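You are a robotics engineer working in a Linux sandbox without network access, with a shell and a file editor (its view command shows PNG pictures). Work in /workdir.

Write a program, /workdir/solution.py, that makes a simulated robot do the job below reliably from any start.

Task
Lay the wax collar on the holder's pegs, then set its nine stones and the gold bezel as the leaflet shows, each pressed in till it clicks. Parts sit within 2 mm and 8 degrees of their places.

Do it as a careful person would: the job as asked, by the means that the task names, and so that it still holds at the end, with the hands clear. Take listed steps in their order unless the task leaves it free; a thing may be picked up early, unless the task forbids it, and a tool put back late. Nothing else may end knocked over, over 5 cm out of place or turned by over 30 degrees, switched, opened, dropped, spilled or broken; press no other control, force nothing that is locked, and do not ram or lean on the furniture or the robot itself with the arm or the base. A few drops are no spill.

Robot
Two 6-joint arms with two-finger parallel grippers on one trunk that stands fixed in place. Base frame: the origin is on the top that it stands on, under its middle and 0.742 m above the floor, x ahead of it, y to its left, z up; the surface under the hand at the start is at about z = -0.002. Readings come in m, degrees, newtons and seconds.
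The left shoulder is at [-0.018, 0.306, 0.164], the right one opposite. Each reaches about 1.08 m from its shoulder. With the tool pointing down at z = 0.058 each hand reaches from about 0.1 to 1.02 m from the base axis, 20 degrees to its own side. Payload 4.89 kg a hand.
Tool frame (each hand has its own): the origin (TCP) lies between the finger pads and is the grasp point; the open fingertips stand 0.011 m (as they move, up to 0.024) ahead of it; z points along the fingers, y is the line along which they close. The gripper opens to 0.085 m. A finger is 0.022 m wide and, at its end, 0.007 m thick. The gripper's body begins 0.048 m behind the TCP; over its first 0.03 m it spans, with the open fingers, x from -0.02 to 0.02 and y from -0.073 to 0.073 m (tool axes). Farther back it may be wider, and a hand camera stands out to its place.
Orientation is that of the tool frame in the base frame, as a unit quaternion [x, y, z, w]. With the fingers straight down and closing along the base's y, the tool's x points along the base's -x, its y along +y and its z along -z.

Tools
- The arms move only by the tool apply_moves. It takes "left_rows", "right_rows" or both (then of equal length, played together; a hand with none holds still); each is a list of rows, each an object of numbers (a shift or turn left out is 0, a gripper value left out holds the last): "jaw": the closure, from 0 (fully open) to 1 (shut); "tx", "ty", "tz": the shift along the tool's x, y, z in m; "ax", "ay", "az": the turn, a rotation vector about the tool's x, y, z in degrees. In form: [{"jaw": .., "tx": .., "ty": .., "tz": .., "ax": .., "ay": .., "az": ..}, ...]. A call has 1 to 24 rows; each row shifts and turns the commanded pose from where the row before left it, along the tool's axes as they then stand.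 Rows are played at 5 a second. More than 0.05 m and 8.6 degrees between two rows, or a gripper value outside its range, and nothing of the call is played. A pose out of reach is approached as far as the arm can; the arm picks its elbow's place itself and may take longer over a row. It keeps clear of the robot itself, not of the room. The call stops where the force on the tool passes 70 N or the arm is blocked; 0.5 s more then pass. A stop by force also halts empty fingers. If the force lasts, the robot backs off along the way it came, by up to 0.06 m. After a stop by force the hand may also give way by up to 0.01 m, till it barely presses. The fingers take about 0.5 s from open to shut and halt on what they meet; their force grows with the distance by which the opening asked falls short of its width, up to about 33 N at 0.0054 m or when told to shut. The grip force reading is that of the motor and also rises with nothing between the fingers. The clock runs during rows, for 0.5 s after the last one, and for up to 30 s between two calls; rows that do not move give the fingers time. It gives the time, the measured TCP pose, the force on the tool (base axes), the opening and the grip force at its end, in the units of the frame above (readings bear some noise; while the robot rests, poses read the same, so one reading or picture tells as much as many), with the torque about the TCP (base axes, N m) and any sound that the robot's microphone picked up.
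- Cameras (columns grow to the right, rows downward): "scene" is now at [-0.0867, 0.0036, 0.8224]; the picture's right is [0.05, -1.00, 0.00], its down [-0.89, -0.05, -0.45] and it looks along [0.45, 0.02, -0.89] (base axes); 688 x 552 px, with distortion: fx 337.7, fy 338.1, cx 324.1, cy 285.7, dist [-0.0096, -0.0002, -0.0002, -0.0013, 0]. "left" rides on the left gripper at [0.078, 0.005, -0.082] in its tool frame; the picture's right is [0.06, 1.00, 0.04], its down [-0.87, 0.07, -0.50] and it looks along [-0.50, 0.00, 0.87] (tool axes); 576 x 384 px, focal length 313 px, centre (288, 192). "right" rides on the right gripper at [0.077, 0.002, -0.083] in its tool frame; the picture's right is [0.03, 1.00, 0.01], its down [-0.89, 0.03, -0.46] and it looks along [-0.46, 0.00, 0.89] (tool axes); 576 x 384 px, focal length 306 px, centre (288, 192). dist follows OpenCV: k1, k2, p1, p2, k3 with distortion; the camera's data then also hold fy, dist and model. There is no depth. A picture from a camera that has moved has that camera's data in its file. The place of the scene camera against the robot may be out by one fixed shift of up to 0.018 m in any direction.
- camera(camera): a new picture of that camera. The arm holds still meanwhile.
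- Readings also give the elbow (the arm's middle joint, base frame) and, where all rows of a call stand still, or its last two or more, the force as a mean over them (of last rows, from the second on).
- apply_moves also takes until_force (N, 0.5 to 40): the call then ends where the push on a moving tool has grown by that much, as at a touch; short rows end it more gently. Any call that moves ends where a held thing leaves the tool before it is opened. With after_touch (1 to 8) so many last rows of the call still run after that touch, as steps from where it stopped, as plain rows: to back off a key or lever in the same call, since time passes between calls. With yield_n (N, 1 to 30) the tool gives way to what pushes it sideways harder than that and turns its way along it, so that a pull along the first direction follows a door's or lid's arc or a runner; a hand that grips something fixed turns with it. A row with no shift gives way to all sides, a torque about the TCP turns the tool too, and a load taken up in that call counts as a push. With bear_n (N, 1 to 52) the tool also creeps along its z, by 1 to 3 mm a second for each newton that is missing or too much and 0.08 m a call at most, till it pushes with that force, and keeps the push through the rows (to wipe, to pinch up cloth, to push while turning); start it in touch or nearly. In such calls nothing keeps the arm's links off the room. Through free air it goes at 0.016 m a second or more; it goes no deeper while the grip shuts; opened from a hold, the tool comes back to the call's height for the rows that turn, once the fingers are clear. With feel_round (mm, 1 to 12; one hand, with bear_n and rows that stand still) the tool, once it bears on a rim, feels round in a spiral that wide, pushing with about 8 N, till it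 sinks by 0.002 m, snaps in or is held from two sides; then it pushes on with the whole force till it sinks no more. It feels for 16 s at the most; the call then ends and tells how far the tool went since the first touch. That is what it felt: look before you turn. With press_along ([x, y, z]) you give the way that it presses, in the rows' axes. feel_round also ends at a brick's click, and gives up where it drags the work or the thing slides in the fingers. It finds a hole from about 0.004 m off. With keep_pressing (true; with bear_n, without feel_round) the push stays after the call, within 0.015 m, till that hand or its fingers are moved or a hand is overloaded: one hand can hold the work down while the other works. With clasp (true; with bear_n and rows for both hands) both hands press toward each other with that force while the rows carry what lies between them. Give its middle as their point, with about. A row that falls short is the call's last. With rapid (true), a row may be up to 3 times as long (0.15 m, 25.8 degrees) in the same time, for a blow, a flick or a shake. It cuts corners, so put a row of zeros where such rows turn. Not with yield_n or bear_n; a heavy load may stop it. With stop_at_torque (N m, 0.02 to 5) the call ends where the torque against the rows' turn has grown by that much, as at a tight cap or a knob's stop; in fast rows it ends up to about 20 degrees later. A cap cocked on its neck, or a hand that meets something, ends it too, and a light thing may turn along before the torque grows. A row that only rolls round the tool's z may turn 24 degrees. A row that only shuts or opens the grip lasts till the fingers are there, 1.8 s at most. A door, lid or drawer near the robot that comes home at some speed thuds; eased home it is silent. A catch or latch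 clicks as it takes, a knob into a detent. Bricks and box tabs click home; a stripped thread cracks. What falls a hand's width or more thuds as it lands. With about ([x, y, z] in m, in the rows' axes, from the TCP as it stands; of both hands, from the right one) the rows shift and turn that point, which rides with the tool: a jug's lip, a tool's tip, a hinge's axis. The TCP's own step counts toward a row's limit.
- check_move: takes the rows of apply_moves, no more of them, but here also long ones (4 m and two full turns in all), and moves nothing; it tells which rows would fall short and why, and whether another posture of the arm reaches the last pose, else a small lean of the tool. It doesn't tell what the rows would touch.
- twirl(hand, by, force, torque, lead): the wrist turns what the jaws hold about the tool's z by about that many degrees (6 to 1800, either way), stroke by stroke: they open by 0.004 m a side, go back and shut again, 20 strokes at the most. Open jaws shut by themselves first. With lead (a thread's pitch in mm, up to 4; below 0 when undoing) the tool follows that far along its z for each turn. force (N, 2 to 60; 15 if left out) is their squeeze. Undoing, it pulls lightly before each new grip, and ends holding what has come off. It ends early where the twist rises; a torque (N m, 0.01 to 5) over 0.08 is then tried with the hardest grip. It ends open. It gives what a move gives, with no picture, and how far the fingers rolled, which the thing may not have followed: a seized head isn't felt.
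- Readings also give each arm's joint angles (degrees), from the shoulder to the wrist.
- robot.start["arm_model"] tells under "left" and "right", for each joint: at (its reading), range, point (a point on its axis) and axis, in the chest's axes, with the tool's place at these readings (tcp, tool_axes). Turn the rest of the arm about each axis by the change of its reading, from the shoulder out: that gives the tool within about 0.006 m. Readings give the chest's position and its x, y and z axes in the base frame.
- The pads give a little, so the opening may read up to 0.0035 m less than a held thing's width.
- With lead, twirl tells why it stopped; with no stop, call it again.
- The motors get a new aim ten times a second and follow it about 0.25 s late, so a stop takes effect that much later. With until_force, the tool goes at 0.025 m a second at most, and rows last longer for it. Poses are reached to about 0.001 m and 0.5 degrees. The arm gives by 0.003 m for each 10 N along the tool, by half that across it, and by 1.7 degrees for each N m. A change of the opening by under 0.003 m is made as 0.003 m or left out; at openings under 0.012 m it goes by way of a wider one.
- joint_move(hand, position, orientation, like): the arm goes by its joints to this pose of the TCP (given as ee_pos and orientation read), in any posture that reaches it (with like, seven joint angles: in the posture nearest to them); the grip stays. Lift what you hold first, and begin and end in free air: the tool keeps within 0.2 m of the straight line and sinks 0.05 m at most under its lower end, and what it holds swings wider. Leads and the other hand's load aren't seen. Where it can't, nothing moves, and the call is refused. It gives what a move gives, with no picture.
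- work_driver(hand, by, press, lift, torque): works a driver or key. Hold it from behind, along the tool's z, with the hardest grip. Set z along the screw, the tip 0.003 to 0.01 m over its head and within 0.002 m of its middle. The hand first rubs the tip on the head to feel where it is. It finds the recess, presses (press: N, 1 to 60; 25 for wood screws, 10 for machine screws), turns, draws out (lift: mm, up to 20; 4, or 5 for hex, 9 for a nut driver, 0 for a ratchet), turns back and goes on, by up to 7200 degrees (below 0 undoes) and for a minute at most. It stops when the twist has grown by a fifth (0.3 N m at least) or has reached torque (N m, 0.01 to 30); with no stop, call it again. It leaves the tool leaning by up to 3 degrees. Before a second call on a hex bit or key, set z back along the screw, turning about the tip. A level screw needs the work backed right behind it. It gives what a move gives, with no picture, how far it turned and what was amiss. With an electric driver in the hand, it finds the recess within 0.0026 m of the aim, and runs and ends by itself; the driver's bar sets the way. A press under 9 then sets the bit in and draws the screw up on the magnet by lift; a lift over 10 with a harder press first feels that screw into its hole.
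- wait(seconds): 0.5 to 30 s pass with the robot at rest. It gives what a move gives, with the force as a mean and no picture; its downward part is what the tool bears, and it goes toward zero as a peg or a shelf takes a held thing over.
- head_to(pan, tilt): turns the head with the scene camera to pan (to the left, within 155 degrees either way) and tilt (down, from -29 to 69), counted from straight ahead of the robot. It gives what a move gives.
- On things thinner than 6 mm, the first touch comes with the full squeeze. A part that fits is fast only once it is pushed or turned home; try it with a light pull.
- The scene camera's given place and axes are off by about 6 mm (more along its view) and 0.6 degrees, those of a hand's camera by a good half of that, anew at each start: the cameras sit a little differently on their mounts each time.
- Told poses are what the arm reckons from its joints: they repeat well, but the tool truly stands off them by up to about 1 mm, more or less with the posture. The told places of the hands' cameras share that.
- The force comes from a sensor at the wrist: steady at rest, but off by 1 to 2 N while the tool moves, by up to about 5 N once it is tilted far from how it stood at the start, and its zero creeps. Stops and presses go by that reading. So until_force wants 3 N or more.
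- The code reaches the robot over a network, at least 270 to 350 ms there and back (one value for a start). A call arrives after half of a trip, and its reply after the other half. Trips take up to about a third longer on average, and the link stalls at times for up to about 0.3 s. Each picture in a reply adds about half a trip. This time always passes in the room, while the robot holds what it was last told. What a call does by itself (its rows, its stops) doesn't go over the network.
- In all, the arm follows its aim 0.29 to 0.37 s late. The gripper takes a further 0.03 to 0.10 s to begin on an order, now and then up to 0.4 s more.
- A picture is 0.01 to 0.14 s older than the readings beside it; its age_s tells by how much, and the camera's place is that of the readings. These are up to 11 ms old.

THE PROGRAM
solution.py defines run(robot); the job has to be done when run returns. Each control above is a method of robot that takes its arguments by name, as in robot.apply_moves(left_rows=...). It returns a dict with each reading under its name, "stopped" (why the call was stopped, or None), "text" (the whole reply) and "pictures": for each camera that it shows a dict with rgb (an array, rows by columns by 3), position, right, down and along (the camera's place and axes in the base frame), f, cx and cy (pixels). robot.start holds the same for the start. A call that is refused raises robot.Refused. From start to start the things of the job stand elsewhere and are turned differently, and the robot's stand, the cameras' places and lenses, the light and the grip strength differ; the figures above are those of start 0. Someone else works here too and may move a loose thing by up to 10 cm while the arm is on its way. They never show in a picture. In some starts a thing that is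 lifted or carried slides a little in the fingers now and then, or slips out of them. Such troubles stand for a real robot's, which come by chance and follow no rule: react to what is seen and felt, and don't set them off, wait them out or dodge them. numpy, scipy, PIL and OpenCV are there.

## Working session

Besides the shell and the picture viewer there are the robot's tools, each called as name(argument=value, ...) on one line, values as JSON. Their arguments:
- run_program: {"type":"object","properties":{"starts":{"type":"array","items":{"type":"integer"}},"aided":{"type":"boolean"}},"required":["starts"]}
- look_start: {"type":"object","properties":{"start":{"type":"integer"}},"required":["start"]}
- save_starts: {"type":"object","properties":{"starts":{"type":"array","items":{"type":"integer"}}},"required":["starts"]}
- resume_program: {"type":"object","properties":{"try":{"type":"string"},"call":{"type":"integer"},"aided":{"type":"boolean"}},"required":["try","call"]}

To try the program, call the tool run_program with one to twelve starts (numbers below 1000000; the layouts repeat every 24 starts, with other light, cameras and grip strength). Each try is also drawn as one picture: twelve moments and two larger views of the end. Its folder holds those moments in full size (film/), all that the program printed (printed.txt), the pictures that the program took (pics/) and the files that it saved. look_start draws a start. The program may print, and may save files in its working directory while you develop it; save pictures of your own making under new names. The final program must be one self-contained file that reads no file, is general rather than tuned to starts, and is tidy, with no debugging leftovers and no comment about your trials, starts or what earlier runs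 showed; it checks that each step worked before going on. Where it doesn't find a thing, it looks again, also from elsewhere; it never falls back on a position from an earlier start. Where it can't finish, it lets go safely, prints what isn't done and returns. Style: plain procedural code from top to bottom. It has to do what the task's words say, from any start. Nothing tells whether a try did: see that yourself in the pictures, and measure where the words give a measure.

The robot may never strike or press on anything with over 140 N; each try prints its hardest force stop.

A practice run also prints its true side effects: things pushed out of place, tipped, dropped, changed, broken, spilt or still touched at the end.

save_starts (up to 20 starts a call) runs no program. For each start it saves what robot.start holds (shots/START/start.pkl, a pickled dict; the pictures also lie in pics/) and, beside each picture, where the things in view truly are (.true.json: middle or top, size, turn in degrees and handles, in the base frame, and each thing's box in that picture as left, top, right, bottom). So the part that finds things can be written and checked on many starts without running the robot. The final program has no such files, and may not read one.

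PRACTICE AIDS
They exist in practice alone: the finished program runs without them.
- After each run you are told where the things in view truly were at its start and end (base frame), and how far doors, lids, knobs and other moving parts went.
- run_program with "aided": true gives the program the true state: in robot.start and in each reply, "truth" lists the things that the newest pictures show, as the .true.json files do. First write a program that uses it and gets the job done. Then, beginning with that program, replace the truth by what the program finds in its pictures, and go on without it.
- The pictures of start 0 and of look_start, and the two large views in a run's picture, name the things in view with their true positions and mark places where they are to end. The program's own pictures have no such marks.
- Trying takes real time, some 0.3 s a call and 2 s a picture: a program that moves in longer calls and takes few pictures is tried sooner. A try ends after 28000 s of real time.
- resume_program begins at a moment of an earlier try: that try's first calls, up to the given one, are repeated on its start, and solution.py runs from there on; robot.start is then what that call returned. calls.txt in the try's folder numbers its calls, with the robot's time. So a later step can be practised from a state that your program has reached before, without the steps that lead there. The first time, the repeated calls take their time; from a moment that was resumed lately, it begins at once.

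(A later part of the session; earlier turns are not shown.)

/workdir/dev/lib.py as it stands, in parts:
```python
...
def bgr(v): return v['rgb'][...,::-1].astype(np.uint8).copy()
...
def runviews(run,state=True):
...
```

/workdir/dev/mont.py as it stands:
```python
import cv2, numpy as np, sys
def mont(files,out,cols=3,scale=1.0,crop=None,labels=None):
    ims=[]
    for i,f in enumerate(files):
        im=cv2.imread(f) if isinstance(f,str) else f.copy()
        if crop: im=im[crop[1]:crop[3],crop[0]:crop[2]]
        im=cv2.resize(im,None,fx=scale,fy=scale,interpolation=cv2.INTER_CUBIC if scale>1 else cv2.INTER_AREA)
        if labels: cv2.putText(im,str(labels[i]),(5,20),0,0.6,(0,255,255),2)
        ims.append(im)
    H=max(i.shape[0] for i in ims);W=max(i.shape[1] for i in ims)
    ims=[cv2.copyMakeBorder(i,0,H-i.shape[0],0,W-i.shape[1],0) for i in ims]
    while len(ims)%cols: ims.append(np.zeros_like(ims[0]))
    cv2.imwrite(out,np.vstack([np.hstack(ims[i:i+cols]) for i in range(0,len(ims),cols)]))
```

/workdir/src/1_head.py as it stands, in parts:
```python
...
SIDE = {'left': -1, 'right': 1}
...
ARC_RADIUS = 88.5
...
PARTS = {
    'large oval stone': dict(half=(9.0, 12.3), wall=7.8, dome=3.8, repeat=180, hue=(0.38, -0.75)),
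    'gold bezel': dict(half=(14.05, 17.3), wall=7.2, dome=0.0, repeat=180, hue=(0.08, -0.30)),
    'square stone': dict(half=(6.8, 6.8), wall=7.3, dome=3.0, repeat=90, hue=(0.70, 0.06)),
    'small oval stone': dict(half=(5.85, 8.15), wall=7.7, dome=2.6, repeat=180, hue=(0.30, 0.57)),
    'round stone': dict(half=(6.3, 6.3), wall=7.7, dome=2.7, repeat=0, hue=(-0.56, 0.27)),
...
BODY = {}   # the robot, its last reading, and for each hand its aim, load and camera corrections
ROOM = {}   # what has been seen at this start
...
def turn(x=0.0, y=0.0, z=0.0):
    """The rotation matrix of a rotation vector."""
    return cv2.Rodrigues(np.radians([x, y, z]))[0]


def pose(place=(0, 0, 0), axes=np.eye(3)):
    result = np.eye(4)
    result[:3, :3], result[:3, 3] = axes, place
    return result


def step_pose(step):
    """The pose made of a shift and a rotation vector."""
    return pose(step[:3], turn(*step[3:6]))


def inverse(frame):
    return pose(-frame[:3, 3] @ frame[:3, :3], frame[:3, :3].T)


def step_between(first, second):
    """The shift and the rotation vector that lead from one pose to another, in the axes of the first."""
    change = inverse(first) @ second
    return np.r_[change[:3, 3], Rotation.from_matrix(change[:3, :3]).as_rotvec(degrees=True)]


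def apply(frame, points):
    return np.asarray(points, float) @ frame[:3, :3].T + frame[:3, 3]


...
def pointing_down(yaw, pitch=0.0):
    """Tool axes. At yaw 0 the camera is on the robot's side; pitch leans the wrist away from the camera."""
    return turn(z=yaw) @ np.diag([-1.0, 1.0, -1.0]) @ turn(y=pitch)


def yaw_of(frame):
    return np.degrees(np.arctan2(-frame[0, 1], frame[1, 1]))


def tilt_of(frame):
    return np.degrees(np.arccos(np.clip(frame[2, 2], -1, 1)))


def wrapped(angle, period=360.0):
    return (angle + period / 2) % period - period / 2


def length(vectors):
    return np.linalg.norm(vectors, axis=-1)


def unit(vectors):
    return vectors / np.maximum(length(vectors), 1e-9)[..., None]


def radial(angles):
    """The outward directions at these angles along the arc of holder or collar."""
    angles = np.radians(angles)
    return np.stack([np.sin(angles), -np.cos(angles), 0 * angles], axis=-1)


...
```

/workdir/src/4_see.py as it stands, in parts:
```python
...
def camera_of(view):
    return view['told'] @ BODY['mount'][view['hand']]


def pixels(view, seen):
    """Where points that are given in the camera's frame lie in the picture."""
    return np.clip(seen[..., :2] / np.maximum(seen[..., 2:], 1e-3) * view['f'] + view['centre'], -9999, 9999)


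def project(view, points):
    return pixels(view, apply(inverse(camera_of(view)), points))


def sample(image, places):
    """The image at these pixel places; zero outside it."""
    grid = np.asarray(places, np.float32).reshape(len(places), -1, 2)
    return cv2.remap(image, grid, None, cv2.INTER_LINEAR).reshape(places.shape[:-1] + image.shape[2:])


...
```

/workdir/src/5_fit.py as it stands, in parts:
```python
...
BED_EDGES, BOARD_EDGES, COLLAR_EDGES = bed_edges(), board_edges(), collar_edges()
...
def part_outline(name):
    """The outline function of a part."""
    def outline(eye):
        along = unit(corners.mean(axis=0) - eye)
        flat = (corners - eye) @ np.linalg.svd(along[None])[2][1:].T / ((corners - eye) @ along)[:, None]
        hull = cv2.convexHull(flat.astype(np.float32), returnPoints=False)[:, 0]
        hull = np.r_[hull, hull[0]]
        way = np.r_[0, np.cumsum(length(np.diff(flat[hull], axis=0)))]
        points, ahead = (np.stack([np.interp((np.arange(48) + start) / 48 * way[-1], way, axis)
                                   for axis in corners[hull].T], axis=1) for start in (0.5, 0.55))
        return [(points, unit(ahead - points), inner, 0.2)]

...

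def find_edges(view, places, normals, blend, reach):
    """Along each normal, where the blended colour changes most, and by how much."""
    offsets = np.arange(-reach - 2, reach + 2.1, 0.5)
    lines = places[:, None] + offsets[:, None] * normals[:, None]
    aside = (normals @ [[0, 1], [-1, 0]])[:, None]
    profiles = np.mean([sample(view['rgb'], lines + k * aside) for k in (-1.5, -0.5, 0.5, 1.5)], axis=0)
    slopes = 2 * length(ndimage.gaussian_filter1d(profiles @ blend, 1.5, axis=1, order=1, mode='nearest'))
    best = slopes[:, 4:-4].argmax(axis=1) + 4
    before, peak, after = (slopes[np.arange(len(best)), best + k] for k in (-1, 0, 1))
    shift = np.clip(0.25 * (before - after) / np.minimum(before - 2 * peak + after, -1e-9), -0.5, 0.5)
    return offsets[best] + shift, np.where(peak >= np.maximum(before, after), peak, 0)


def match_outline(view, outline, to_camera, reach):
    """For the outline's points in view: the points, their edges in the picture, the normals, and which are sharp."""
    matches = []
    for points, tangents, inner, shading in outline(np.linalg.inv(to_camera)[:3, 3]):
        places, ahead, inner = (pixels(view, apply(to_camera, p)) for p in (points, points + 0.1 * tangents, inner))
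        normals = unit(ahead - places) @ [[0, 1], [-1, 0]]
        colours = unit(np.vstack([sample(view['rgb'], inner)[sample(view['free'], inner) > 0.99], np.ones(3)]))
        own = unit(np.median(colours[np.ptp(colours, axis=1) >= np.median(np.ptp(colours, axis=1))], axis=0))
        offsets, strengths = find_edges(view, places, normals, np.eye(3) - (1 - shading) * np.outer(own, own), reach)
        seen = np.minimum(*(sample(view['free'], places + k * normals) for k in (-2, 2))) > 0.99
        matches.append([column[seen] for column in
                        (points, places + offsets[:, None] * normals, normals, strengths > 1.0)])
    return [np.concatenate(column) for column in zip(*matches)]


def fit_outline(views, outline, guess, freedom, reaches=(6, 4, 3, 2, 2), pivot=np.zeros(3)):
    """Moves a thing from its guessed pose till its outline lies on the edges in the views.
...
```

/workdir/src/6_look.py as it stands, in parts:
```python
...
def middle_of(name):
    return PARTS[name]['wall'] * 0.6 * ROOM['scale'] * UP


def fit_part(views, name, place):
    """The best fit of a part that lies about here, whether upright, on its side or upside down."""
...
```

View /workdir/view/a.png

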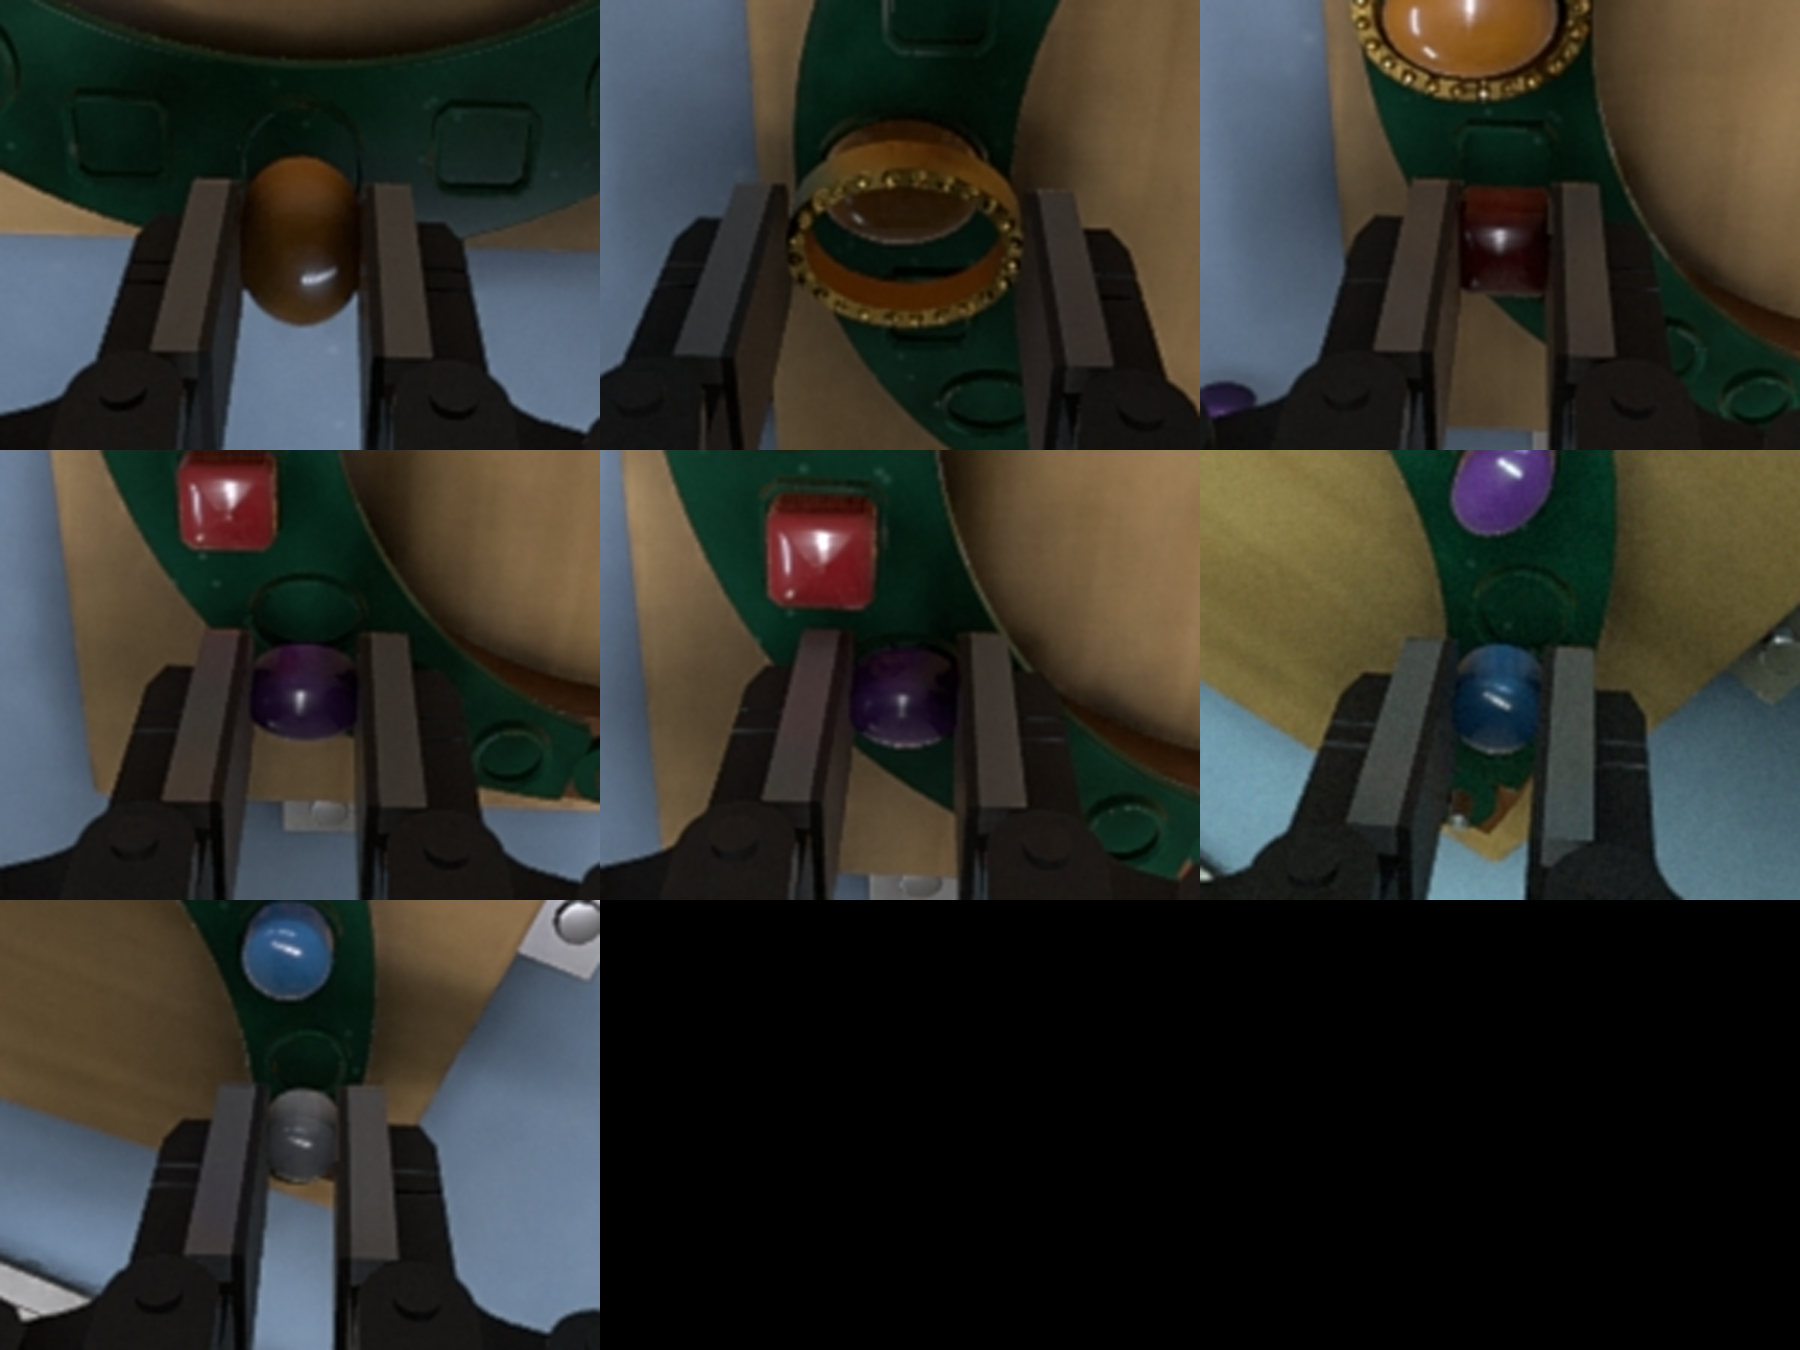

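```bash
cd /workdir/dev; cat x1.py; awk '$1>=30 && $1<=90' ../runs/022_start0/trace.txt | grep "fit_outline\|spot_holder\|measure_h" | cut -c1-200; cat > h1.py <<'E'
from lib import *
V=runviews('022*')
H0=dict(ROOM['holder'])
for t in V[9]['truth']:
    if 'holder' in t['name']: print(t)
for h in SIDE:
    W=[v for v in V[8:20] if v['hand']==h]
    BODY['mount'][h]=np.eye(4);ROOM['scale']=1.03
    g=pose((3,-2,-3))@H0[h]
    for it in range(4):
        t=time.time()
        f=fit_outline(W,holder_outline,g,(8,8,8,0,0,4,0.04,2,2,5,0.3,0.3,0.3),(14,12,10,8,6,4,3,2,2) if it==0 else (3,2,2,2))
        BODY['mount'][h]=BODY['mount'][h]@f['mount'];ROOM['scale']=f['scale'];g=f['pose']
        print(h,g[:3,3],yaw_of(g).round(2),'scale %.4f match %.2f'%(f['scale'],f['match']),step_between(np.eye(4),BODY['mount'][h]),'%.1f'%(time.time()-t))
    print([ (v['tool'][:3,3].round().tolist(), round(yaw_of(v['tool'])), round(180-tilt_of(v['tool']))) for v in W])
E
python h1.py
```

```text
SURVEY = ((340, 150, 260, 5), (280, 150, 250, 38), (340, 400, 250, 35), (420, 420, 340, 8))
def take_view(hand):
    picture = BODY['robot'].camera(camera=hand)['pictures'][hand]
    return view_of(hand, picture, tool_now(hand), opening_now(hand), tool_now(OTHER[hand]))
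def looking_at(hand, point, distance, yaw, pitch):
    axes = pointing_down(yaw, pitch)
    return pose(point - axes @ apply(BODY['camera'][hand], (0, -0.15 * distance, distance)), axes)
def run(robot):
    BODY.update(robot=robot, reading=robot.start, load=[], gains={}, camera={}, mount={h: np.eye(4) for h in SIDE})
    BODY['aim'] = {h: tool_now(h) for h in SIDE}
    ROOM.update({'table': -4.0, 'scale': 1.03, 'leaflet': pose((380, 0, 0)), 'leaflet width': 2000.0})
    for h in SIDE:
        glide(h, raised(tool_now(h), 100)); open_to(h, 0)
    views = []
    for h in ('right','left'):
        park(OTHER[h])
        for x, y, z, p in SURVEY[::-SIDE[h]]:
            if travel(h, pose((x, -SIDE[h] * y, z), pointing_down(0, p))): views.append(take_view(h))
        BODY['gains'][h] = white_balance([v for v in views if v['hand'] == h])
    print(len(views), find_leaflet(views))
    H = spot_holder(views); ROOM['holder'] = {h: H for h in SIDE}; C = spot_collar(views); map_clutter(views, C)
    for h in ('left','right'):
        park(OTHER[h])
        for yaw, pitch, d in ((-80, 35, 200), (-80, -5, 190), (0, -12, 190), (0, 42, 190), (80, -5, 190), (80, 35, 200)):
            for more in (0,40,80):
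                T = looking_at(h, apply(H, (0, -55, 0)), d+more, yaw_of(H) + 90 + yaw, pitch)
                if fits(h, T) and travel(h, T):
                    take_view(h); break
            else: print('no', h, yaw, pitch)
    rng = np.random.default_rng(int(abs(H[0,3])*100)); out = []
    for h in ('right','left'):
        park(OTHER[h]); travel(h, pose((280, 0, 200), pointing_down(0)))
        f = np.vstack(finger_boxes(0)); o = rest_of_body(h); n = 0
        while n < 12:
            T = pose((rng.uniform(0, 330), rng.uniform(-480, 480), 28), pointing_down(rng.uniform(-180, 180), rng.choice([0, 0, -25, 25])))
            if not -15 < body_gap(h, T, f, o) < 45: continue
            U = raised(T, 60); path = swung(h, posture_of(h, BODY['aim'][h]), posture_of(h, U), 40) + straight(U, T)
            g = [body_gap(h, t, f, o) for t in path]
            if min(g) < -15: continue
            out.append((h, path, min(g), in_reach(h, path), robot.log[-1][2])); n += 1
    import pickle; pickle.dump(out, open('reach.pkl', 'wb'))
  33 spot_holder((8)) -> <361.0 8.0 23.3 y-90.0 t0.0>
  33 measure_holder(left) -> (view view view view view view)
  53  fit_outline((view view view view view view) holder_outline <361.0 8.0 23.3 y-90.0 t0.0>) -> {pose:<360.4 12.2 26.1 y-89.6 t0.0> scale:1.01 mount:<2.3 -0.6 -2.0 y-0.0 t0.0> match:0.82}
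  53  fit_outline((view view view view view view) holder_outline <360.4 12.2 26.1 y-89.6 t0.0>) -> {pose:<360.6 12.3 25.9 y-89.3 t0.0> scale:1.02 mount:<2.5 -2.0 -3.5 y-0.2 t0.4> match:0.91}
  53 measure_holder(right) -> (view view view view view view)
  77  fit_outline((view view view view view view) holder_outline <361.0 8.0 23.3 y-90.0 t0.0>) -> {pose:<358.6 12.6 26.1 y-89.3 t0.0> scale:0.98 mount:<1.1 -0.0 -2.0 y-0.0 t0.0> match:0.85}
  77  fit_outline((view view view view view view) holder_outline <358.6 12.6 26.1 y-89.3 t0.0>) -> {pose:<359.1 12.9 25.8 y-89.0 t0.0> scale:0.99 mount:<1.2 -1.2 -4.5 y-0.2 t0.4> match:0.92}
  83   fit_outline((view view) collar_outline <254.6 221.0 12.0 y-87.0 t0.0>) -> {pose:<250.7 224.3 15.5 y-86.4 t0.8> scale:0.99 match:0.92}
  83   fit_outline((view view) collar_outline <250.3 224.8 12.0 y-87.0 t0.0>) -> {pose:<250.7 224.3 15.5 y-86.4 t0.8> scale:0.99 match:0.92}
  89   fit_outline((view) collar_outline <250.7 224.3 15.5 y-86.4 t0.8>) -> {pose:<250.5 224.2 15.1 y-86.3 t0.6> scale:0.99 match:0.90}
left [360.62  12.32  25.89] -89.32 scale 1.0185 match 0.91 [ 2.49 -2.01 -3.65 -0.4   0.07 -0.23] 0.2
left [360.68  12.37  25.87] -89.28 scale 1.0198 match 0.91 [ 2.51 -2.06 -3.9  -0.43  0.08 -0.28] 0.1
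left [360.72  12.38  25.87] -89.27 scale 1.0207 match 0.91 [ 2.51 -2.04 -4.08 -0.43  0.08 -0.29] 0.1
left [360.77  12.39  25.88] -89.26 scale 1.0216 match 0.91 [ 2.51 -2.   -4.26 -0.43  0.08 -0.29] 0.1
[([318.0, -70.0, 102.0], -80, 38), ([305.0, 3.0, 134.0], -80, 5), ([297.0, 6.0, 134.0], 0, 12), ([346.0, -65.0, 96.0], -60, 42), ([308.0, 12.0, 134.0], 80, 5), ([320.0, 85.0, 101.0], 80, 38)]
right [359.36  12.89  25.75] -89.05 scale 0.9930 match 0.92 [ 1.25 -1.08 -5.34 -0.44  0.06 -0.2 ] 0.2
right [359.53  12.95  25.75] -89.0 scale 0.9965 match 0.92 [ 1.27 -1.02 -6.06 -0.46  0.07 -0.25] 0.1
right [359.69  12.98  25.76] -89.0 scale 0.9996 match 0.92 [ 1.27 -0.9  -6.71 -0.46  0.07 -0.26] 0.1
right [359.86  12.99  25.77] -88.99 scale 1.0027 match 0.92 [ 1.27 -0.79 -7.34 -0.46  0.07 -0.26] 0.1
[([319.0, -78.0, 101.0], -80, 38), ([307.0, -3.0, 138.0], -80, 5), ([303.0, 7.0, 138.0], 0, 12), ([351.0, -72.0, 94.0], -60, 42), ([309.0, 18.0, 138.0], 80, 5), ([322.0, 92.0, 100.0], 80, 38)]
```

```bash
cd /workdir/dev; cat > h2.py <<'E'
from lib import *
V=runviews('022*');C=BODY['camera']['right'];H=pose((0,0,0),turn(z=-90))
P=np.vstack([BED_EDGES[0],BOARD_EDGES[0]]);Tn=np.vstack([BED_EDGES[1],BOARD_EDGES[1]])
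v0=V[9]
def cov(design):
    tools=[]
    for x,y,d,yaw,pitch in design:
        ax=pointing_down(yaw,pitch);tools.append(pose(apply(H,(x,y,0))-ax@apply(C,np.array([0,-.2,1])*d),ax))
    n=13+6*len(tools)
    def pr(x,k,pts): return pixels(v0,apply(inverse(tools[k]@step_pose(x[13+6*k:])@C@step_pose(x[7:13]))@H@step_pose(x),pts*(1+x[6])))
    J=[]
    for k in range(len(tools)):
        z=np.zeros(n);p=pr(z,k,P);nn=unit(pr(z,k,P+.1*Tn)-p)@[[0,1],[-1,0]];ok=sample(v0['free'],p)>.99
        J.append(np.stack([((pr(1e-3*e,k,P)-p)*nn).sum(1)[ok]/1e-3 for e in np.eye(n)],1))
    J=np.vstack(J);s=np.r_[8,8,8,.01,.01,4,.04,2,2,5,.3,.3,.3,np.tile([.2,.2,.2,.03,.03,.03],len(tools))]
    S=np.linalg.inv(J.T@J/0.8**2+np.diag(s**-2.))
    def out(x):
        a=apply(H@step_pose(x),ARC_RADIUS*radial(np.array([0,69,-69.]))*(1+x[6]))
        g=np.array([0,0,54.]);c=C@step_pose(x[7:13]);d=apply(inverse(C),g)@c[:3,:3].T;q=c[:3,3]+d*(g[2]-c[2,3])/d[2]
        return np.r_[a.ravel(),q[:2],100*x[6]]
    G=np.stack([(out(1e-3*e)-out(0*e))/1e-3 for e in np.eye(n)],1)
    return np.sqrt(np.diag(G@S@G.T)),[round(t[2,3]) for t in tools]
print(cov([(0,-55,200,y,p) for y,p in ((-80, 38), (-80, -5), (0, -12), (0, 42), (80, -5), (80, 38))]))
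print(cov([(-70,-55,170,-80,35),(70,-55,170,-80,-5),(0,-55,270,0,-12),(0,-55,200,-60,42),(-70,-55,170,80,-5),(70,-55,170,80,35)]))
print(cov([(70,-55,180,-80,30),(-70,-55,170,-80,-5),(0,-55,290,0,0),(0,-80,170,0,-12),(70,-55,170,80,-5),(-70,-55,180,80,30)]))
print(cov([(70,-50,180,-80,30),(-70,-50,170,-80,0),(70,-50,170,-80,0),(0,-55,290,0,10),(0,-80,170,0,-12),(-70,-50,170,80,0),(70,-50,170,80,0),(-70,-50,180,80,30)]))
print(cov([(70,-50,160,-85,0),(-70,-50,160,-85,0),(0,-55,290,0,10),(0,-80,160,0,-12),(-70,-50,160,85,0),(70,-50,160,85,0)]))
E
python h2.py
```

```text
(array([0.66, 0.13, 0.23, 0.49, 1.61, 0.23, 0.49, 1.61, 0.23, 1.06, 0.15, 1.94]), [73, 111, 112, 67, 111, 73])
(array([0.1 , 0.12, 0.3 , 0.16, 0.17, 0.3 , 0.15, 0.19, 0.3 , 0.14, 0.12, 0.17]), [48, 83, 175, 67, 83, 48])
(array([0.14, 0.11, 0.49, 0.17, 0.22, 0.49, 0.17, 0.22, 0.49, 0.33, 0.12, 0.23]), [64, 83, 198, 85, 83, 64])
(array([0.09, 0.09, 0.36, 0.14, 0.14, 0.36, 0.14, 0.14, 0.36, 0.24, 0.11, 0.13]), [64, 80, 80, 195, 85, 80, 80, 64])
(array([0.11, 0.11, 0.86, 0.16, 0.15, 0.86, 0.16, 0.15, 0.86, 0.52, 0.11, 0.13]), [71, 71, 195, 76, 71, 71])
```

```bash
cd /workdir/dev; cat >> lib.py <<'E'
def overlay(v,outline,P,half=45,z=6,reach=2):
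    tc=inverse(camera_of(v))@P@np.diag([ROOM['scale']]*3+[1])
    pts,edges,nn,sharp=match_outline(v,outline,tc,reach);p=pixels(v,apply(tc,pts))
    c=project(v,apply(P,(0,0,5))).round().astype(int)-half
    im=cv2.warpAffine(bgr(v),np.array([[z,0,-z*c[0]],[0,z,-z*c[1]]],float),(2*half*z,)*2,flags=cv2.INTER_CUBIC)
    for a,e,s in zip(p,edges,sharp):
        cv2.circle(im,tuple(((a-c)*z).round().astype(int).tolist()),2,(0,255,255),-1);cv2.circle(im,tuple(((e-c)*z).round().astype(int).tolist()),2,(0,255,0) if s else (0,0,255),-1)
    return im
E
cat > h3.py <<'E'
from lib import *
V=runviews('022*')
ROOM['scale']=1.003;BODY['mount']['right']=step_pose(np.array([ 1.27,-0.79,-7.34,-0.46,0.07,-0.26]))
W=[v for v in V if v['n'] in (110,113,117,120,124)]
print([t for t in W[0]['truth'] if 'large' in t['name']])
n='large oval stone'
for k in (2,5):
    f=fit_part(W[:k],n,np.array([343.0, -304.0, 6.26]));print(f['pose'][:3,3],yaw_of(f['pose']),tilt_of(f['pose']),f['match'])
mont([overlay(v,part_outline(n),f['pose']) for v in W],'../view/a.png',3)
E
python h3.py
```

```text
[{'name': 'large oval stone', 'centre': [0.338, -0.301, 0.01], 'size': [0.018, 0.025, 0.012], 'yaw': 32.0, 'tilt': 0, 'foot_top_z': [0.004, 0.016]}]
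[ 341.01 -302.14    0.45] 29.227158599370647 0.0 0.5342224748646734
[ 338.14 -301.42    3.61] 29.14326324572605 0.0 0.6763045813749884
```

View /workdir/view/a.png

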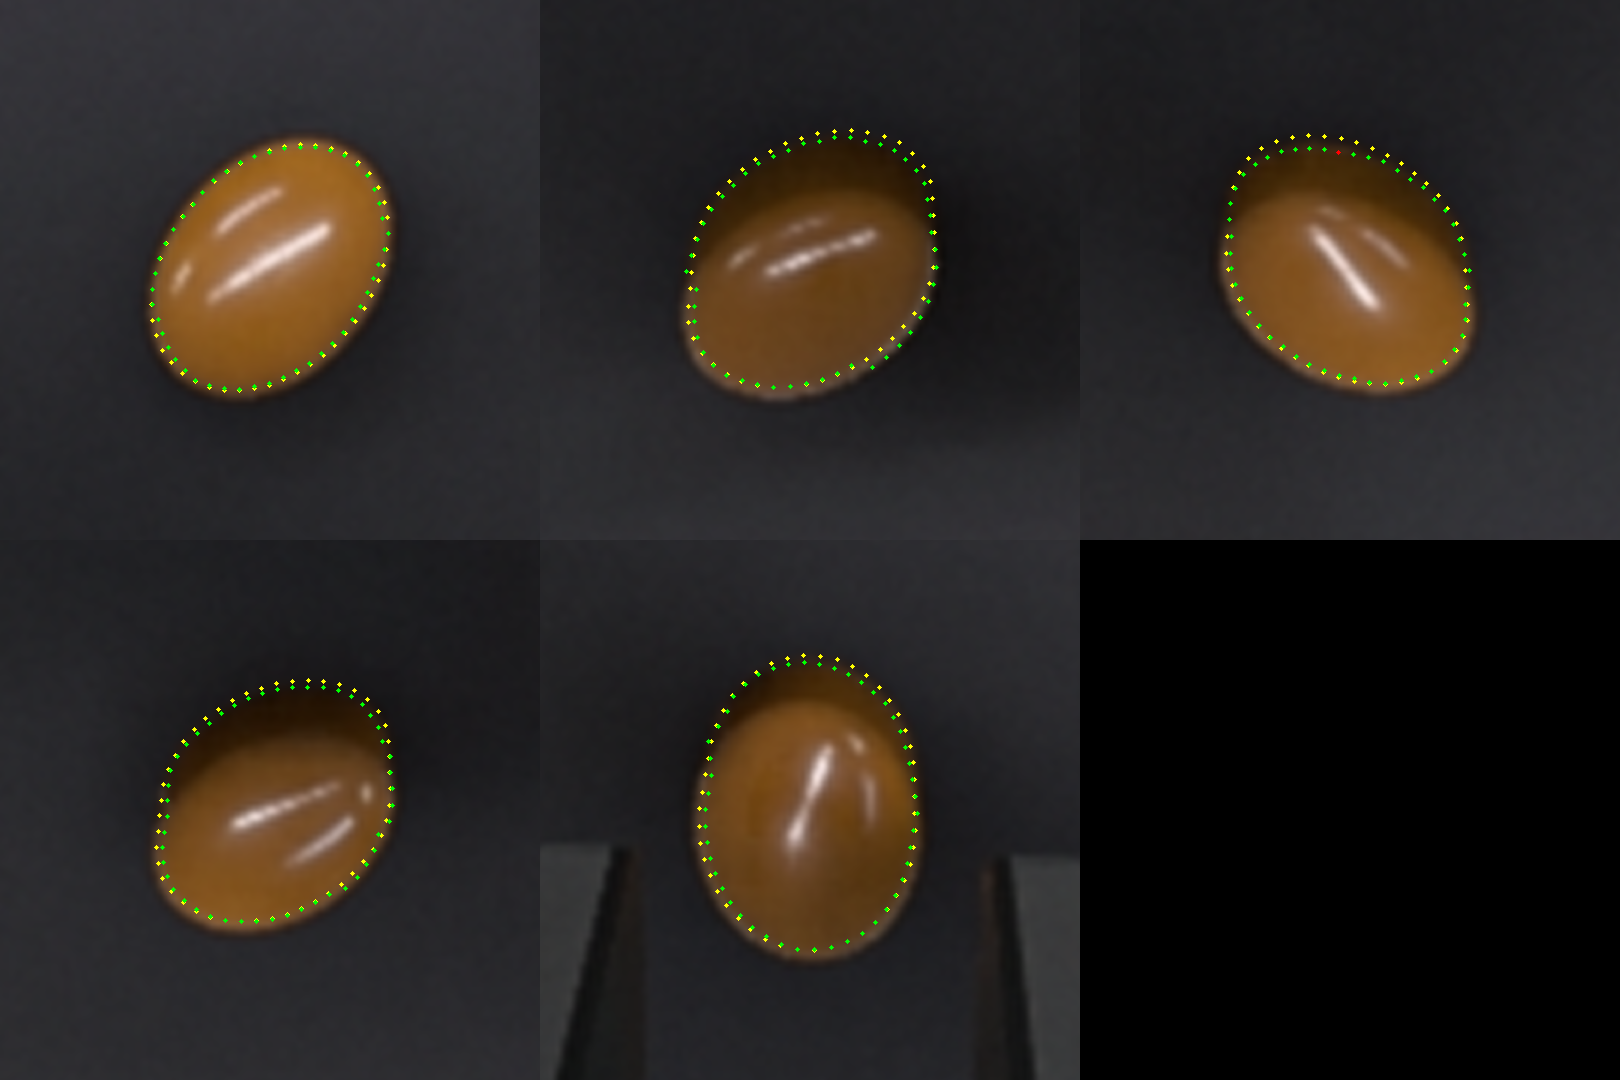

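```bash
cd /workdir/dev; cat > h4.py <<'E'
from lib import *
import re
V=runviews('022*');ROOM['scale']=1.003
for h in SIDE:
    W=[v for v in V[8:20] if v['hand']==h];g=ROOM['holder'][h]
    for it in range(2):
        f=fit_outline(W,holder_outline,g,(8,8,8,0,0,4,0.0,2,2,5,0.3,0.3,0.3),(6,4,3,2,2,2));BODY['mount'][h]=BODY['mount'][h]@f['mount'];g=f['pose']
    print(h,g[:3,3],yaw_of(g).round(2),'match %.2f'%f['match'],step_between(np.eye(4),BODY['mount'][h]))
last=None
for line in open('../runs/022_start0/trace.txt'):
    m=re.match(r' *(\d+) +fit_part\(\((view view)\) ([a-z ]+) (\[.*?\])\)',line)
    if not m: continue
    n,name,place=int(m[1]),m[3],np.array(eval(m[4]));W=[v for v in V if v['n']<n][-2:]
    t0=time.time();f=fit_part(W,name,place);P=f['pose']
    t=min((t for t in W[0]['truth'] if t['name'].startswith(name)),key=lambda t:length(np.array(t['centre'])*1e3-place))
    rep=PARTS[name]['repeat']
    print(n,name.ljust(18),P[:2,3]-np.array(t['centre'][:2])*1e3,'z %.1f (%d)'%(P[2,3],t['foot_top_z'][0]*1e3),'yaw %.1f'%(wrapped(yaw_of(P)-t.get('yaw',0),rep) if rep else 0),'tilt %.0f match %.2f %.1fs'%(tilt_of(P),f['match'],time.time()-t0))
E
python h4.py > h4a.txt
python - <<'E'
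import re
p='/workdir/src/5_fit.py';s=open(p).read()
s=s.replace("""        flat = (corners - eye) @ np.linalg.svd(along[None])[2][1:].T / ((corners - eye) @ along)[:, None]
""","""        right = np.linalg.svd(along[None])[2][1]
        flat = (corners - eye) @ np.c_[right, np.cross(right, along)] / ((corners - eye) @ along)[:, None]
""")
a=s.index('def find_edges');b=s.index('def match_outline')
s=s[:a]+'''def find_edges(view, places, normals, own, shading, reach):
    """Along each outward normal, where the thing's own colour gives way to another, and how sharply."""
    offsets = np.arange(-reach - 2, reach + 2.1, 0.5)
    lines = places[:, None] + offsets[:, None] * normals[:, None]
    aside = (normals @ [[0, 1], [-1, 0]])[:, None]
    profiles = np.mean([sample(view['rgb'], lines + k * aside) for k in (-1.5, -0.5, 0.5, 1.5)], axis=0)
    unshaded = profiles @ (np.eye(3) - (1 - shading) * np.outer(own, own))
    slopes = 2 * length(ndimage.gaussian_filter1d(unshaded, 1.5, axis=1, order=1, mode='nearest'))
    foreign = length(unit(profiles + 3) - own)
    best = (slopes[:, 4:-4] * np.clip(foreign[:, 8:] - foreign[:, :-8] + 0.06, 0.02, 0.4)).argmax(axis=1) + 4
    for _ in range(2):
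        best = np.clip(best + np.argmax([slopes[np.arange(len(best)), best + k] for k in (-1, 0, 1)], axis=0) - 1, 4, len(offsets) - 5)
    before, peak, after = (slopes[np.arange(len(best)), best + k] for k in (-1, 0, 1))
    shift = np.clip(0.25 * (before - after) / np.minimum(before - 2 * peak + after, -1e-9), -0.5, 0.5)
    return offsets[best] + shift, np.where(peak >= np.maximum(before, after), peak, 0)


'''+s[b:]
s=s.replace("find_edges(view, places, normals, np.eye(3) - (1 - shading) * np.outer(own, own), reach)","find_edges(view, places, normals, own, shading, reach)")
open(p,'w').write(s)
E
python h4.py > h4b.txt; cat h4a.txt h4b.txt
```

```text
left [359.77  12.31  25.82] -89.26 match 0.91 [ 2.47 -2.7  -0.54 -0.43  0.08 -0.29]
right [359.87  12.99  25.77] -89.0 match 0.92 [ 1.27 -0.77 -7.42 -0.46  0.07 -0.26]
114 large oval stone   [ 2.89 -1.  ] z 0.6 (4) yaw -3.6 tilt 0 match 0.53 0.4s
left [359.74  12.39  25.85] -89.22 match 0.91 [ 2.58 -2.88 -0.56 -0.46  0.07 -0.33]
right [359.86  12.9   25.72] -89.09 match 0.92 [ 1.52 -0.99 -7.33 -0.5  -0.   -0.17]
114 large oval stone   [ 0.24 -0.37] z 4.6 (4) yaw -4.1 tilt 0 match 0.76 0.5sTraceback (most recent call last):
  File "/workdir/dev/h4.py", line 15, in <module>
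    t=min((t for t in W[0]['truth'] if t['name'].startswith(name)),key=lambda t:length(np.array(t['centre'])*1e3-place))
ValueError: min() iterable argument is empty
Traceback (most recent call last):
  File "/workdir/dev/h4.py", line 15, in <module>
    t=min((t for t in W[0]['truth'] if t['name'].startswith(name)),key=lambda t:length(np.array(t['centre'])*1e3-place))
ValueError: min() iterable argument is empty
```

```bash
cd /workdir/dev; sed -i "s/ if t\['name'\].startswith(name))/)/" h4.py; python h4.py
```

```text
left [359.74  12.39  25.85] -89.22 match 0.91 [ 2.58 -2.88 -0.56 -0.46  0.07 -0.33]
right [359.86  12.9   25.72] -89.09 match 0.92 [ 1.52 -0.99 -7.33 -0.5  -0.   -0.17]
114 large oval stone   [ 0.24 -0.37] z 4.6 (4) yaw -4.1 tilt 0 match 0.76 0.4s
145 gold bezel         [0.32 0.2 ] z -1.7 (-2) yaw -1.1 tilt 0 match 0.86 0.4s
170 square stone       [0.66 0.51] z -1.7 (-2) yaw 1.0 tilt 0 match 0.95 0.4s
195 square stone       [0.39 0.31] z -1.9 (-2) yaw 0.2 tilt 0 match 0.97 0.4s
219 square stone       [0.37 0.22] z -2.1 (-2) yaw 0.5 tilt 0 match 0.93 0.3s
434 square stone       [0.11 0.51] z -1.4 (-2) yaw -0.6 tilt 0 match 0.90 0.3s
458 small oval stone   [0.78 0.48] z -2.2 (-2) yaw 1.5 tilt 0 match 0.93 0.4s
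509 small oval stone   [0.1  0.59] z -0.9 (-2) yaw 2.1 tilt 0 match 0.93 0.4s
560 small oval stone   [ 0.04 -1.03] z -3.8 (-2) yaw 1.2 tilt 0 match 0.93 0.4s
582 small oval stone   [0.38 0.24] z -2.0 (-2) yaw -1.6 tilt 0 match 0.91 0.5s
606 round stone        [-0.02 -0.25] z -2.2 (-2) yaw 0.0 tilt 0 match 0.89 0.4s
625 round stone        [ 0.01 -0.04] z -1.7 (-2) yaw 0.0 tilt 0 match 0.94 0.3s
654 round stone        [0.56 0.01] z -1.6 (-2) yaw 0.0 tilt 0 match 0.91 0.3s
679 round stone        [-0.04  0.09] z -2.3 (-2) yaw 0.0 tilt 0 match 0.86 0.3s
706 small round stone  [0.08 0.15] z -1.5 (-2) yaw 0.0 tilt 0 match 0.95 0.3s
732 small round stone  [0.66 0.26] z -1.8 (-2) yaw 0.0 tilt 0 match 0.98 0.3s
```

```bash
cd /workdir/dev; cat > h3.py <<'E'
from lib import *
V=runviews('022*')
ROOM['scale']=1.003;BODY['mount']['right']=step_pose(np.array([ 1.52,-0.99,-7.33,-0.5,0,-0.17]))
W=[v for v in V if v['n'] in (110,113,117,120,124)]
n='large oval stone'
f=fit_part(W[:2],n,np.array([343.0, -304.0, 6.26]));ims=[]
for v in W:
    g=fit_outline([v],part_outline(n),f['pose'],(1,1,8,0,0,20),(3,2,2,2,2,2,2,2));print(g['pose'][:3,3],yaw_of(g['pose']),g['match'],[t['yaw'] for t in v['truth'] if 'large' in t['name']])
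    ims.append(overlay(v,part_outline(n),g['pose'],30,9))
mont(ims[:3],'../view/a.png',3)
E
python h3.py
```

```text
[ 338.05 -301.44    1.22] -150.23043680367698 0.8880004762131298 [32.0]
[ 337.63 -301.18    5.59] -149.6454247236329 0.7745000339403431 [32.0]
[ 338.68 -300.23    2.7 ] -142.6830662459322 0.8058104056297597 [32.0]
[ 337.46 -301.4     3.6 ] -147.27765884664407 0.8382885586496375 [32.0]
[ 338.21 -300.95    3.87] -151.89950913859732 0.8460660362779467 [32.0]
```

View /workdir/view/a.png

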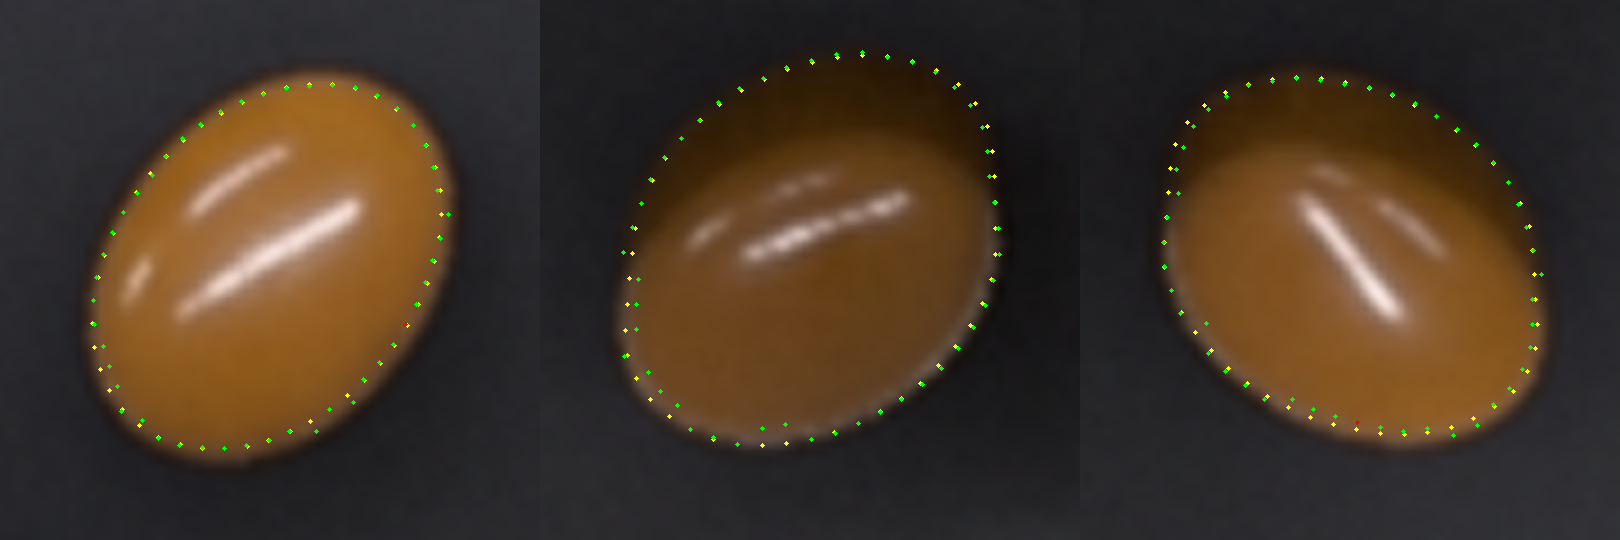

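```bash
cd /workdir/dev; cat > h5.py <<'E'
import lib
from lib import *
import re
V=runviews('022*');ROOM['scale']=1.003
BODY['mount']['right']=step_pose(np.array([ 1.52,-0.99,-7.33,-0.5,0,-0.17]));BODY['mount']['left']=step_pose(np.array([2.58,-2.88,-0.56,-0.46,0.07,-0.33]))
po=lib.part_outline
for sh in (0.2,0.35,0.5,0.7,1.0):
    lib.part_outline=lambda name:(lambda o:lambda eye:[(*p[:3],sh) for p in o(eye)])(po(name))
    R=[];Y=[];Hh=[]
    for line in open('../runs/022_start0/trace.txt'):
        m=re.match(r' *(\d+) +fit_part\(\((view view)\) ([a-z ]+) (\[.*?\])\)',line)
        if not m: continue
        n,name,place=int(m[1]),m[3],np.array(eval(m[4]));W=[v for v in V if v['n']<n][-2:]
        f=fit_part(W,name,place);P=f['pose']
        t=min(W[0]['truth'],key=lambda t:length(np.array(t['centre'])*1e3-place));rep=PARTS[name]['repeat']
        R.append([*(P[:2,3]-np.array(t['centre'][:2])*1e3),P[2,3]-t['foot_top_z'][0]*1e3,f['match']])
        if rep: Y.append(wrapped(yaw_of(P)-t.get('yaw',0),rep))
        hv=[v for v in V if v['n']>n+(8 if n==114 else 0)][0]
        g=fit_outline(W+[hv],lib.part_outline(name),P,(2,2,2,0,0,9*bool(rep)),(3,2,2,2));P=g['pose']
        if n!=606: Hh.append([*(P[:2,3]-np.array(t['centre'][:2])*1e3),P[2,3]-t['foot_top_z'][0]*1e3,wrapped(yaw_of(P)-t.get('yaw',0),rep) if rep else 0,g['match']])
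    print(sh,np.mean(R,0),np.std(R,0),np.min(R,0)[3].round(2),np.round(Y,1));print('   3 views',np.mean(Hh,0),np.std(Hh,0))
E
python h5.py
```

```text
0.2 [0.3  0.11 0.11 0.91] [0.26 0.39 0.62 0.05] 0.77 [-2.8 -1.1  1.   0.2  0.5 -0.6  1.4  2.1  1.2 -1.6]
   3 views [ 0.32  0.06 -0.08 -0.04  0.9 ] [0.29 0.43 0.71 1.25 0.05]
0.35 [0.3  0.13 0.21 0.92] [0.29 0.38 0.7  0.03] 0.83 [-1.2  0.   0.9  0.3  0.5 -0.6  1.5  1.9  1.  -1.6]
   3 views [0.32 0.07 0.   0.2  0.9 ] [0.3  0.43 0.77 0.96 0.04]
0.5 [0.31 0.13 0.27 0.91] [0.3  0.37 0.75 0.03] 0.84 [-1.  -0.2  0.9  0.3  0.4 -0.5  1.5  2.1  1.1 -1.4]
   3 views [0.31 0.08 0.03 0.21 0.89] [0.29 0.42 0.77 1.03 0.04]
0.7 [0.31 0.14 0.3  0.9 ] [0.3  0.37 0.74 0.04] 0.8 [-0.9 -0.9  0.9  0.3  0.4 -0.7  1.4  2.   1.  -1.5]
   3 views [0.31 0.09 0.06 0.2  0.87] [0.29 0.42 0.75 1.01 0.04]
1.0 [0.31 0.14 0.34 0.88] [0.32 0.37 0.73 0.05] 0.76 [-0.9 -0.9  0.8  0.3  0.4 -0.6  1.2  2.2  0.8 -1.6]
   3 views [0.32 0.1  0.14 0.23 0.85] [0.3  0.43 0.71 0.76 0.05]
```

```bash
cd /workdir/dev; sed -i 's/inner, 0.2)\]/inner, 0.4)]/' ../src/5_fit.py; cat > h6.py <<'E'
from lib import *
import re
V=runviews('022*');ROOM['scale']=1.003
BODY['mount']['right']=step_pose(np.array([ 1.52,-0.99,-7.33,-0.5,0,-0.17]));BODY['mount']['left']=step_pose(np.array([2.58,-2.88,-0.56,-0.46,0.07,-0.33]))
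ims=[]
for line in open('../runs/022_start0/trace.txt'):
    m=re.match(r' *(\d+) +grip_as_seen\(\w+ ([a-z ]+) <(\S+) (\S+) (\S+) y(\S+) ',line)
    if not m: continue
    n,name=int(m[1]),m[2];v=[v for v in V if v['n']==n][0]
    grip=pose([float(m[k]) for k in (3,4,5)],pointing_down(float(m[6])))
    o=part_outline(name);g=v['tool']@grip
    same=fit_outline([v],o,g,(0.15,0.15,0.15),(2,2))
    f=fit_outline([v],o,g,(2,0.4,0,0,0,1.5),(10,8,6,4,3,2,2),middle_of(name))
    f2=fit_outline([v],o,f['pose'],(2,0.4,0,0,6,1.5),(4,3,2,2),middle_of(name))
    print(n,name.ljust(18),'%.2f'%same['match'],step_between(g,f['pose']),'%.2f'%f['match'],step_between(g,f2['pose']),'%.2f'%f2['match'])
    ims.append(overlay(v,o,f['pose'],40,4))
mont(ims,'../view/a.png',5)
E
python h6.py
```

```text
131 large oval stone   0.87 [-0.06  0.5   0.    0.    0.    0.73] 0.88 [-0.06  0.64  0.    0.   -0.59  1.22] 0.89
157 gold bezel         0.71 [ 0.64 -0.41  0.   -0.    0.   -0.16] 0.73 [ 0.46 -0.48  0.    0.    2.05  0.06] 0.82
181 square stone       0.75 [-0.36  0.    0.    0.   -0.   -0.01] 0.75 [-0.37  0.    0.    0.    0.02 -0.01] 0.76
206 square stone       0.76 [-0.22 -0.    0.   -0.   -0.    0.25] 0.76 [-0.27 -0.    0.   -0.    0.44  0.37] 0.73
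445 square stone       0.68 [ 0.    0.05 -0.    0.   -0.   -0.1 ] 0.67 [-0.11  0.09  0.    0.    2.59  0.05] 0.65
469 small oval stone   0.94 [-0.39 -0.16  0.   -0.   -0.   -0.15] 0.96 [-0.48 -0.22  0.    0.    1.33 -0.31] 0.96
478 small oval stone   0.46 [-1.59 -0.21  0.    0.    0.   -0.  ] 0.67 [-2.28 -0.23  0.05  0.    8.03  0.09] 0.87
487 small oval stone   0.39 [-1.84  0.    0.   -0.   -0.    0.01] 0.66 [-2.39 -0.07  0.02 -0.    4.84 -0.01] 0.93
520 small oval stone   0.86 [-0.18 -0.05  0.    0.    0.    0.18] 0.87 [-0.59 -0.11  0.03 -0.01  6.48 -0.02] 0.95
593 small oval stone   0.97 [ 0.68 -0.05  0.    0.   -0.    0.15] 0.98 [ 0.6  -0.08  0.   -0.    1.33  0.3 ] 0.98
637 round stone        0.52 [-0.48 -0.14  0.    0.    0.   -0.11] 0.53 [-0.41 -0.2   0.   -0.   -1.07 -0.17] 0.53
665 round stone        0.70 [-1.07  0.04  0.    0.   -0.    0.02] 0.65 [-1.14  0.05  0.   -0.    0.66  0.01] 0.65
690 round stone        0.66 [-0.27 -0.04  0.    0.   -0.   -0.03] 0.67 [-0.46 -0.09  0.01  0.    3.13 -0.09] 0.68
717 small round stone  0.58 [-0.91 -0.76  0.    0.    0.    0.05] 0.91 [-0.48 -0.99  0.01  0.   -3.53  0.15] 0.94
744 small round stone  0.68 [-0.14  0.3  -0.    0.    0.   -0.06] 0.69 [-0.05  0.46  0.    0.    0.7  -0.13] 0.72
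```

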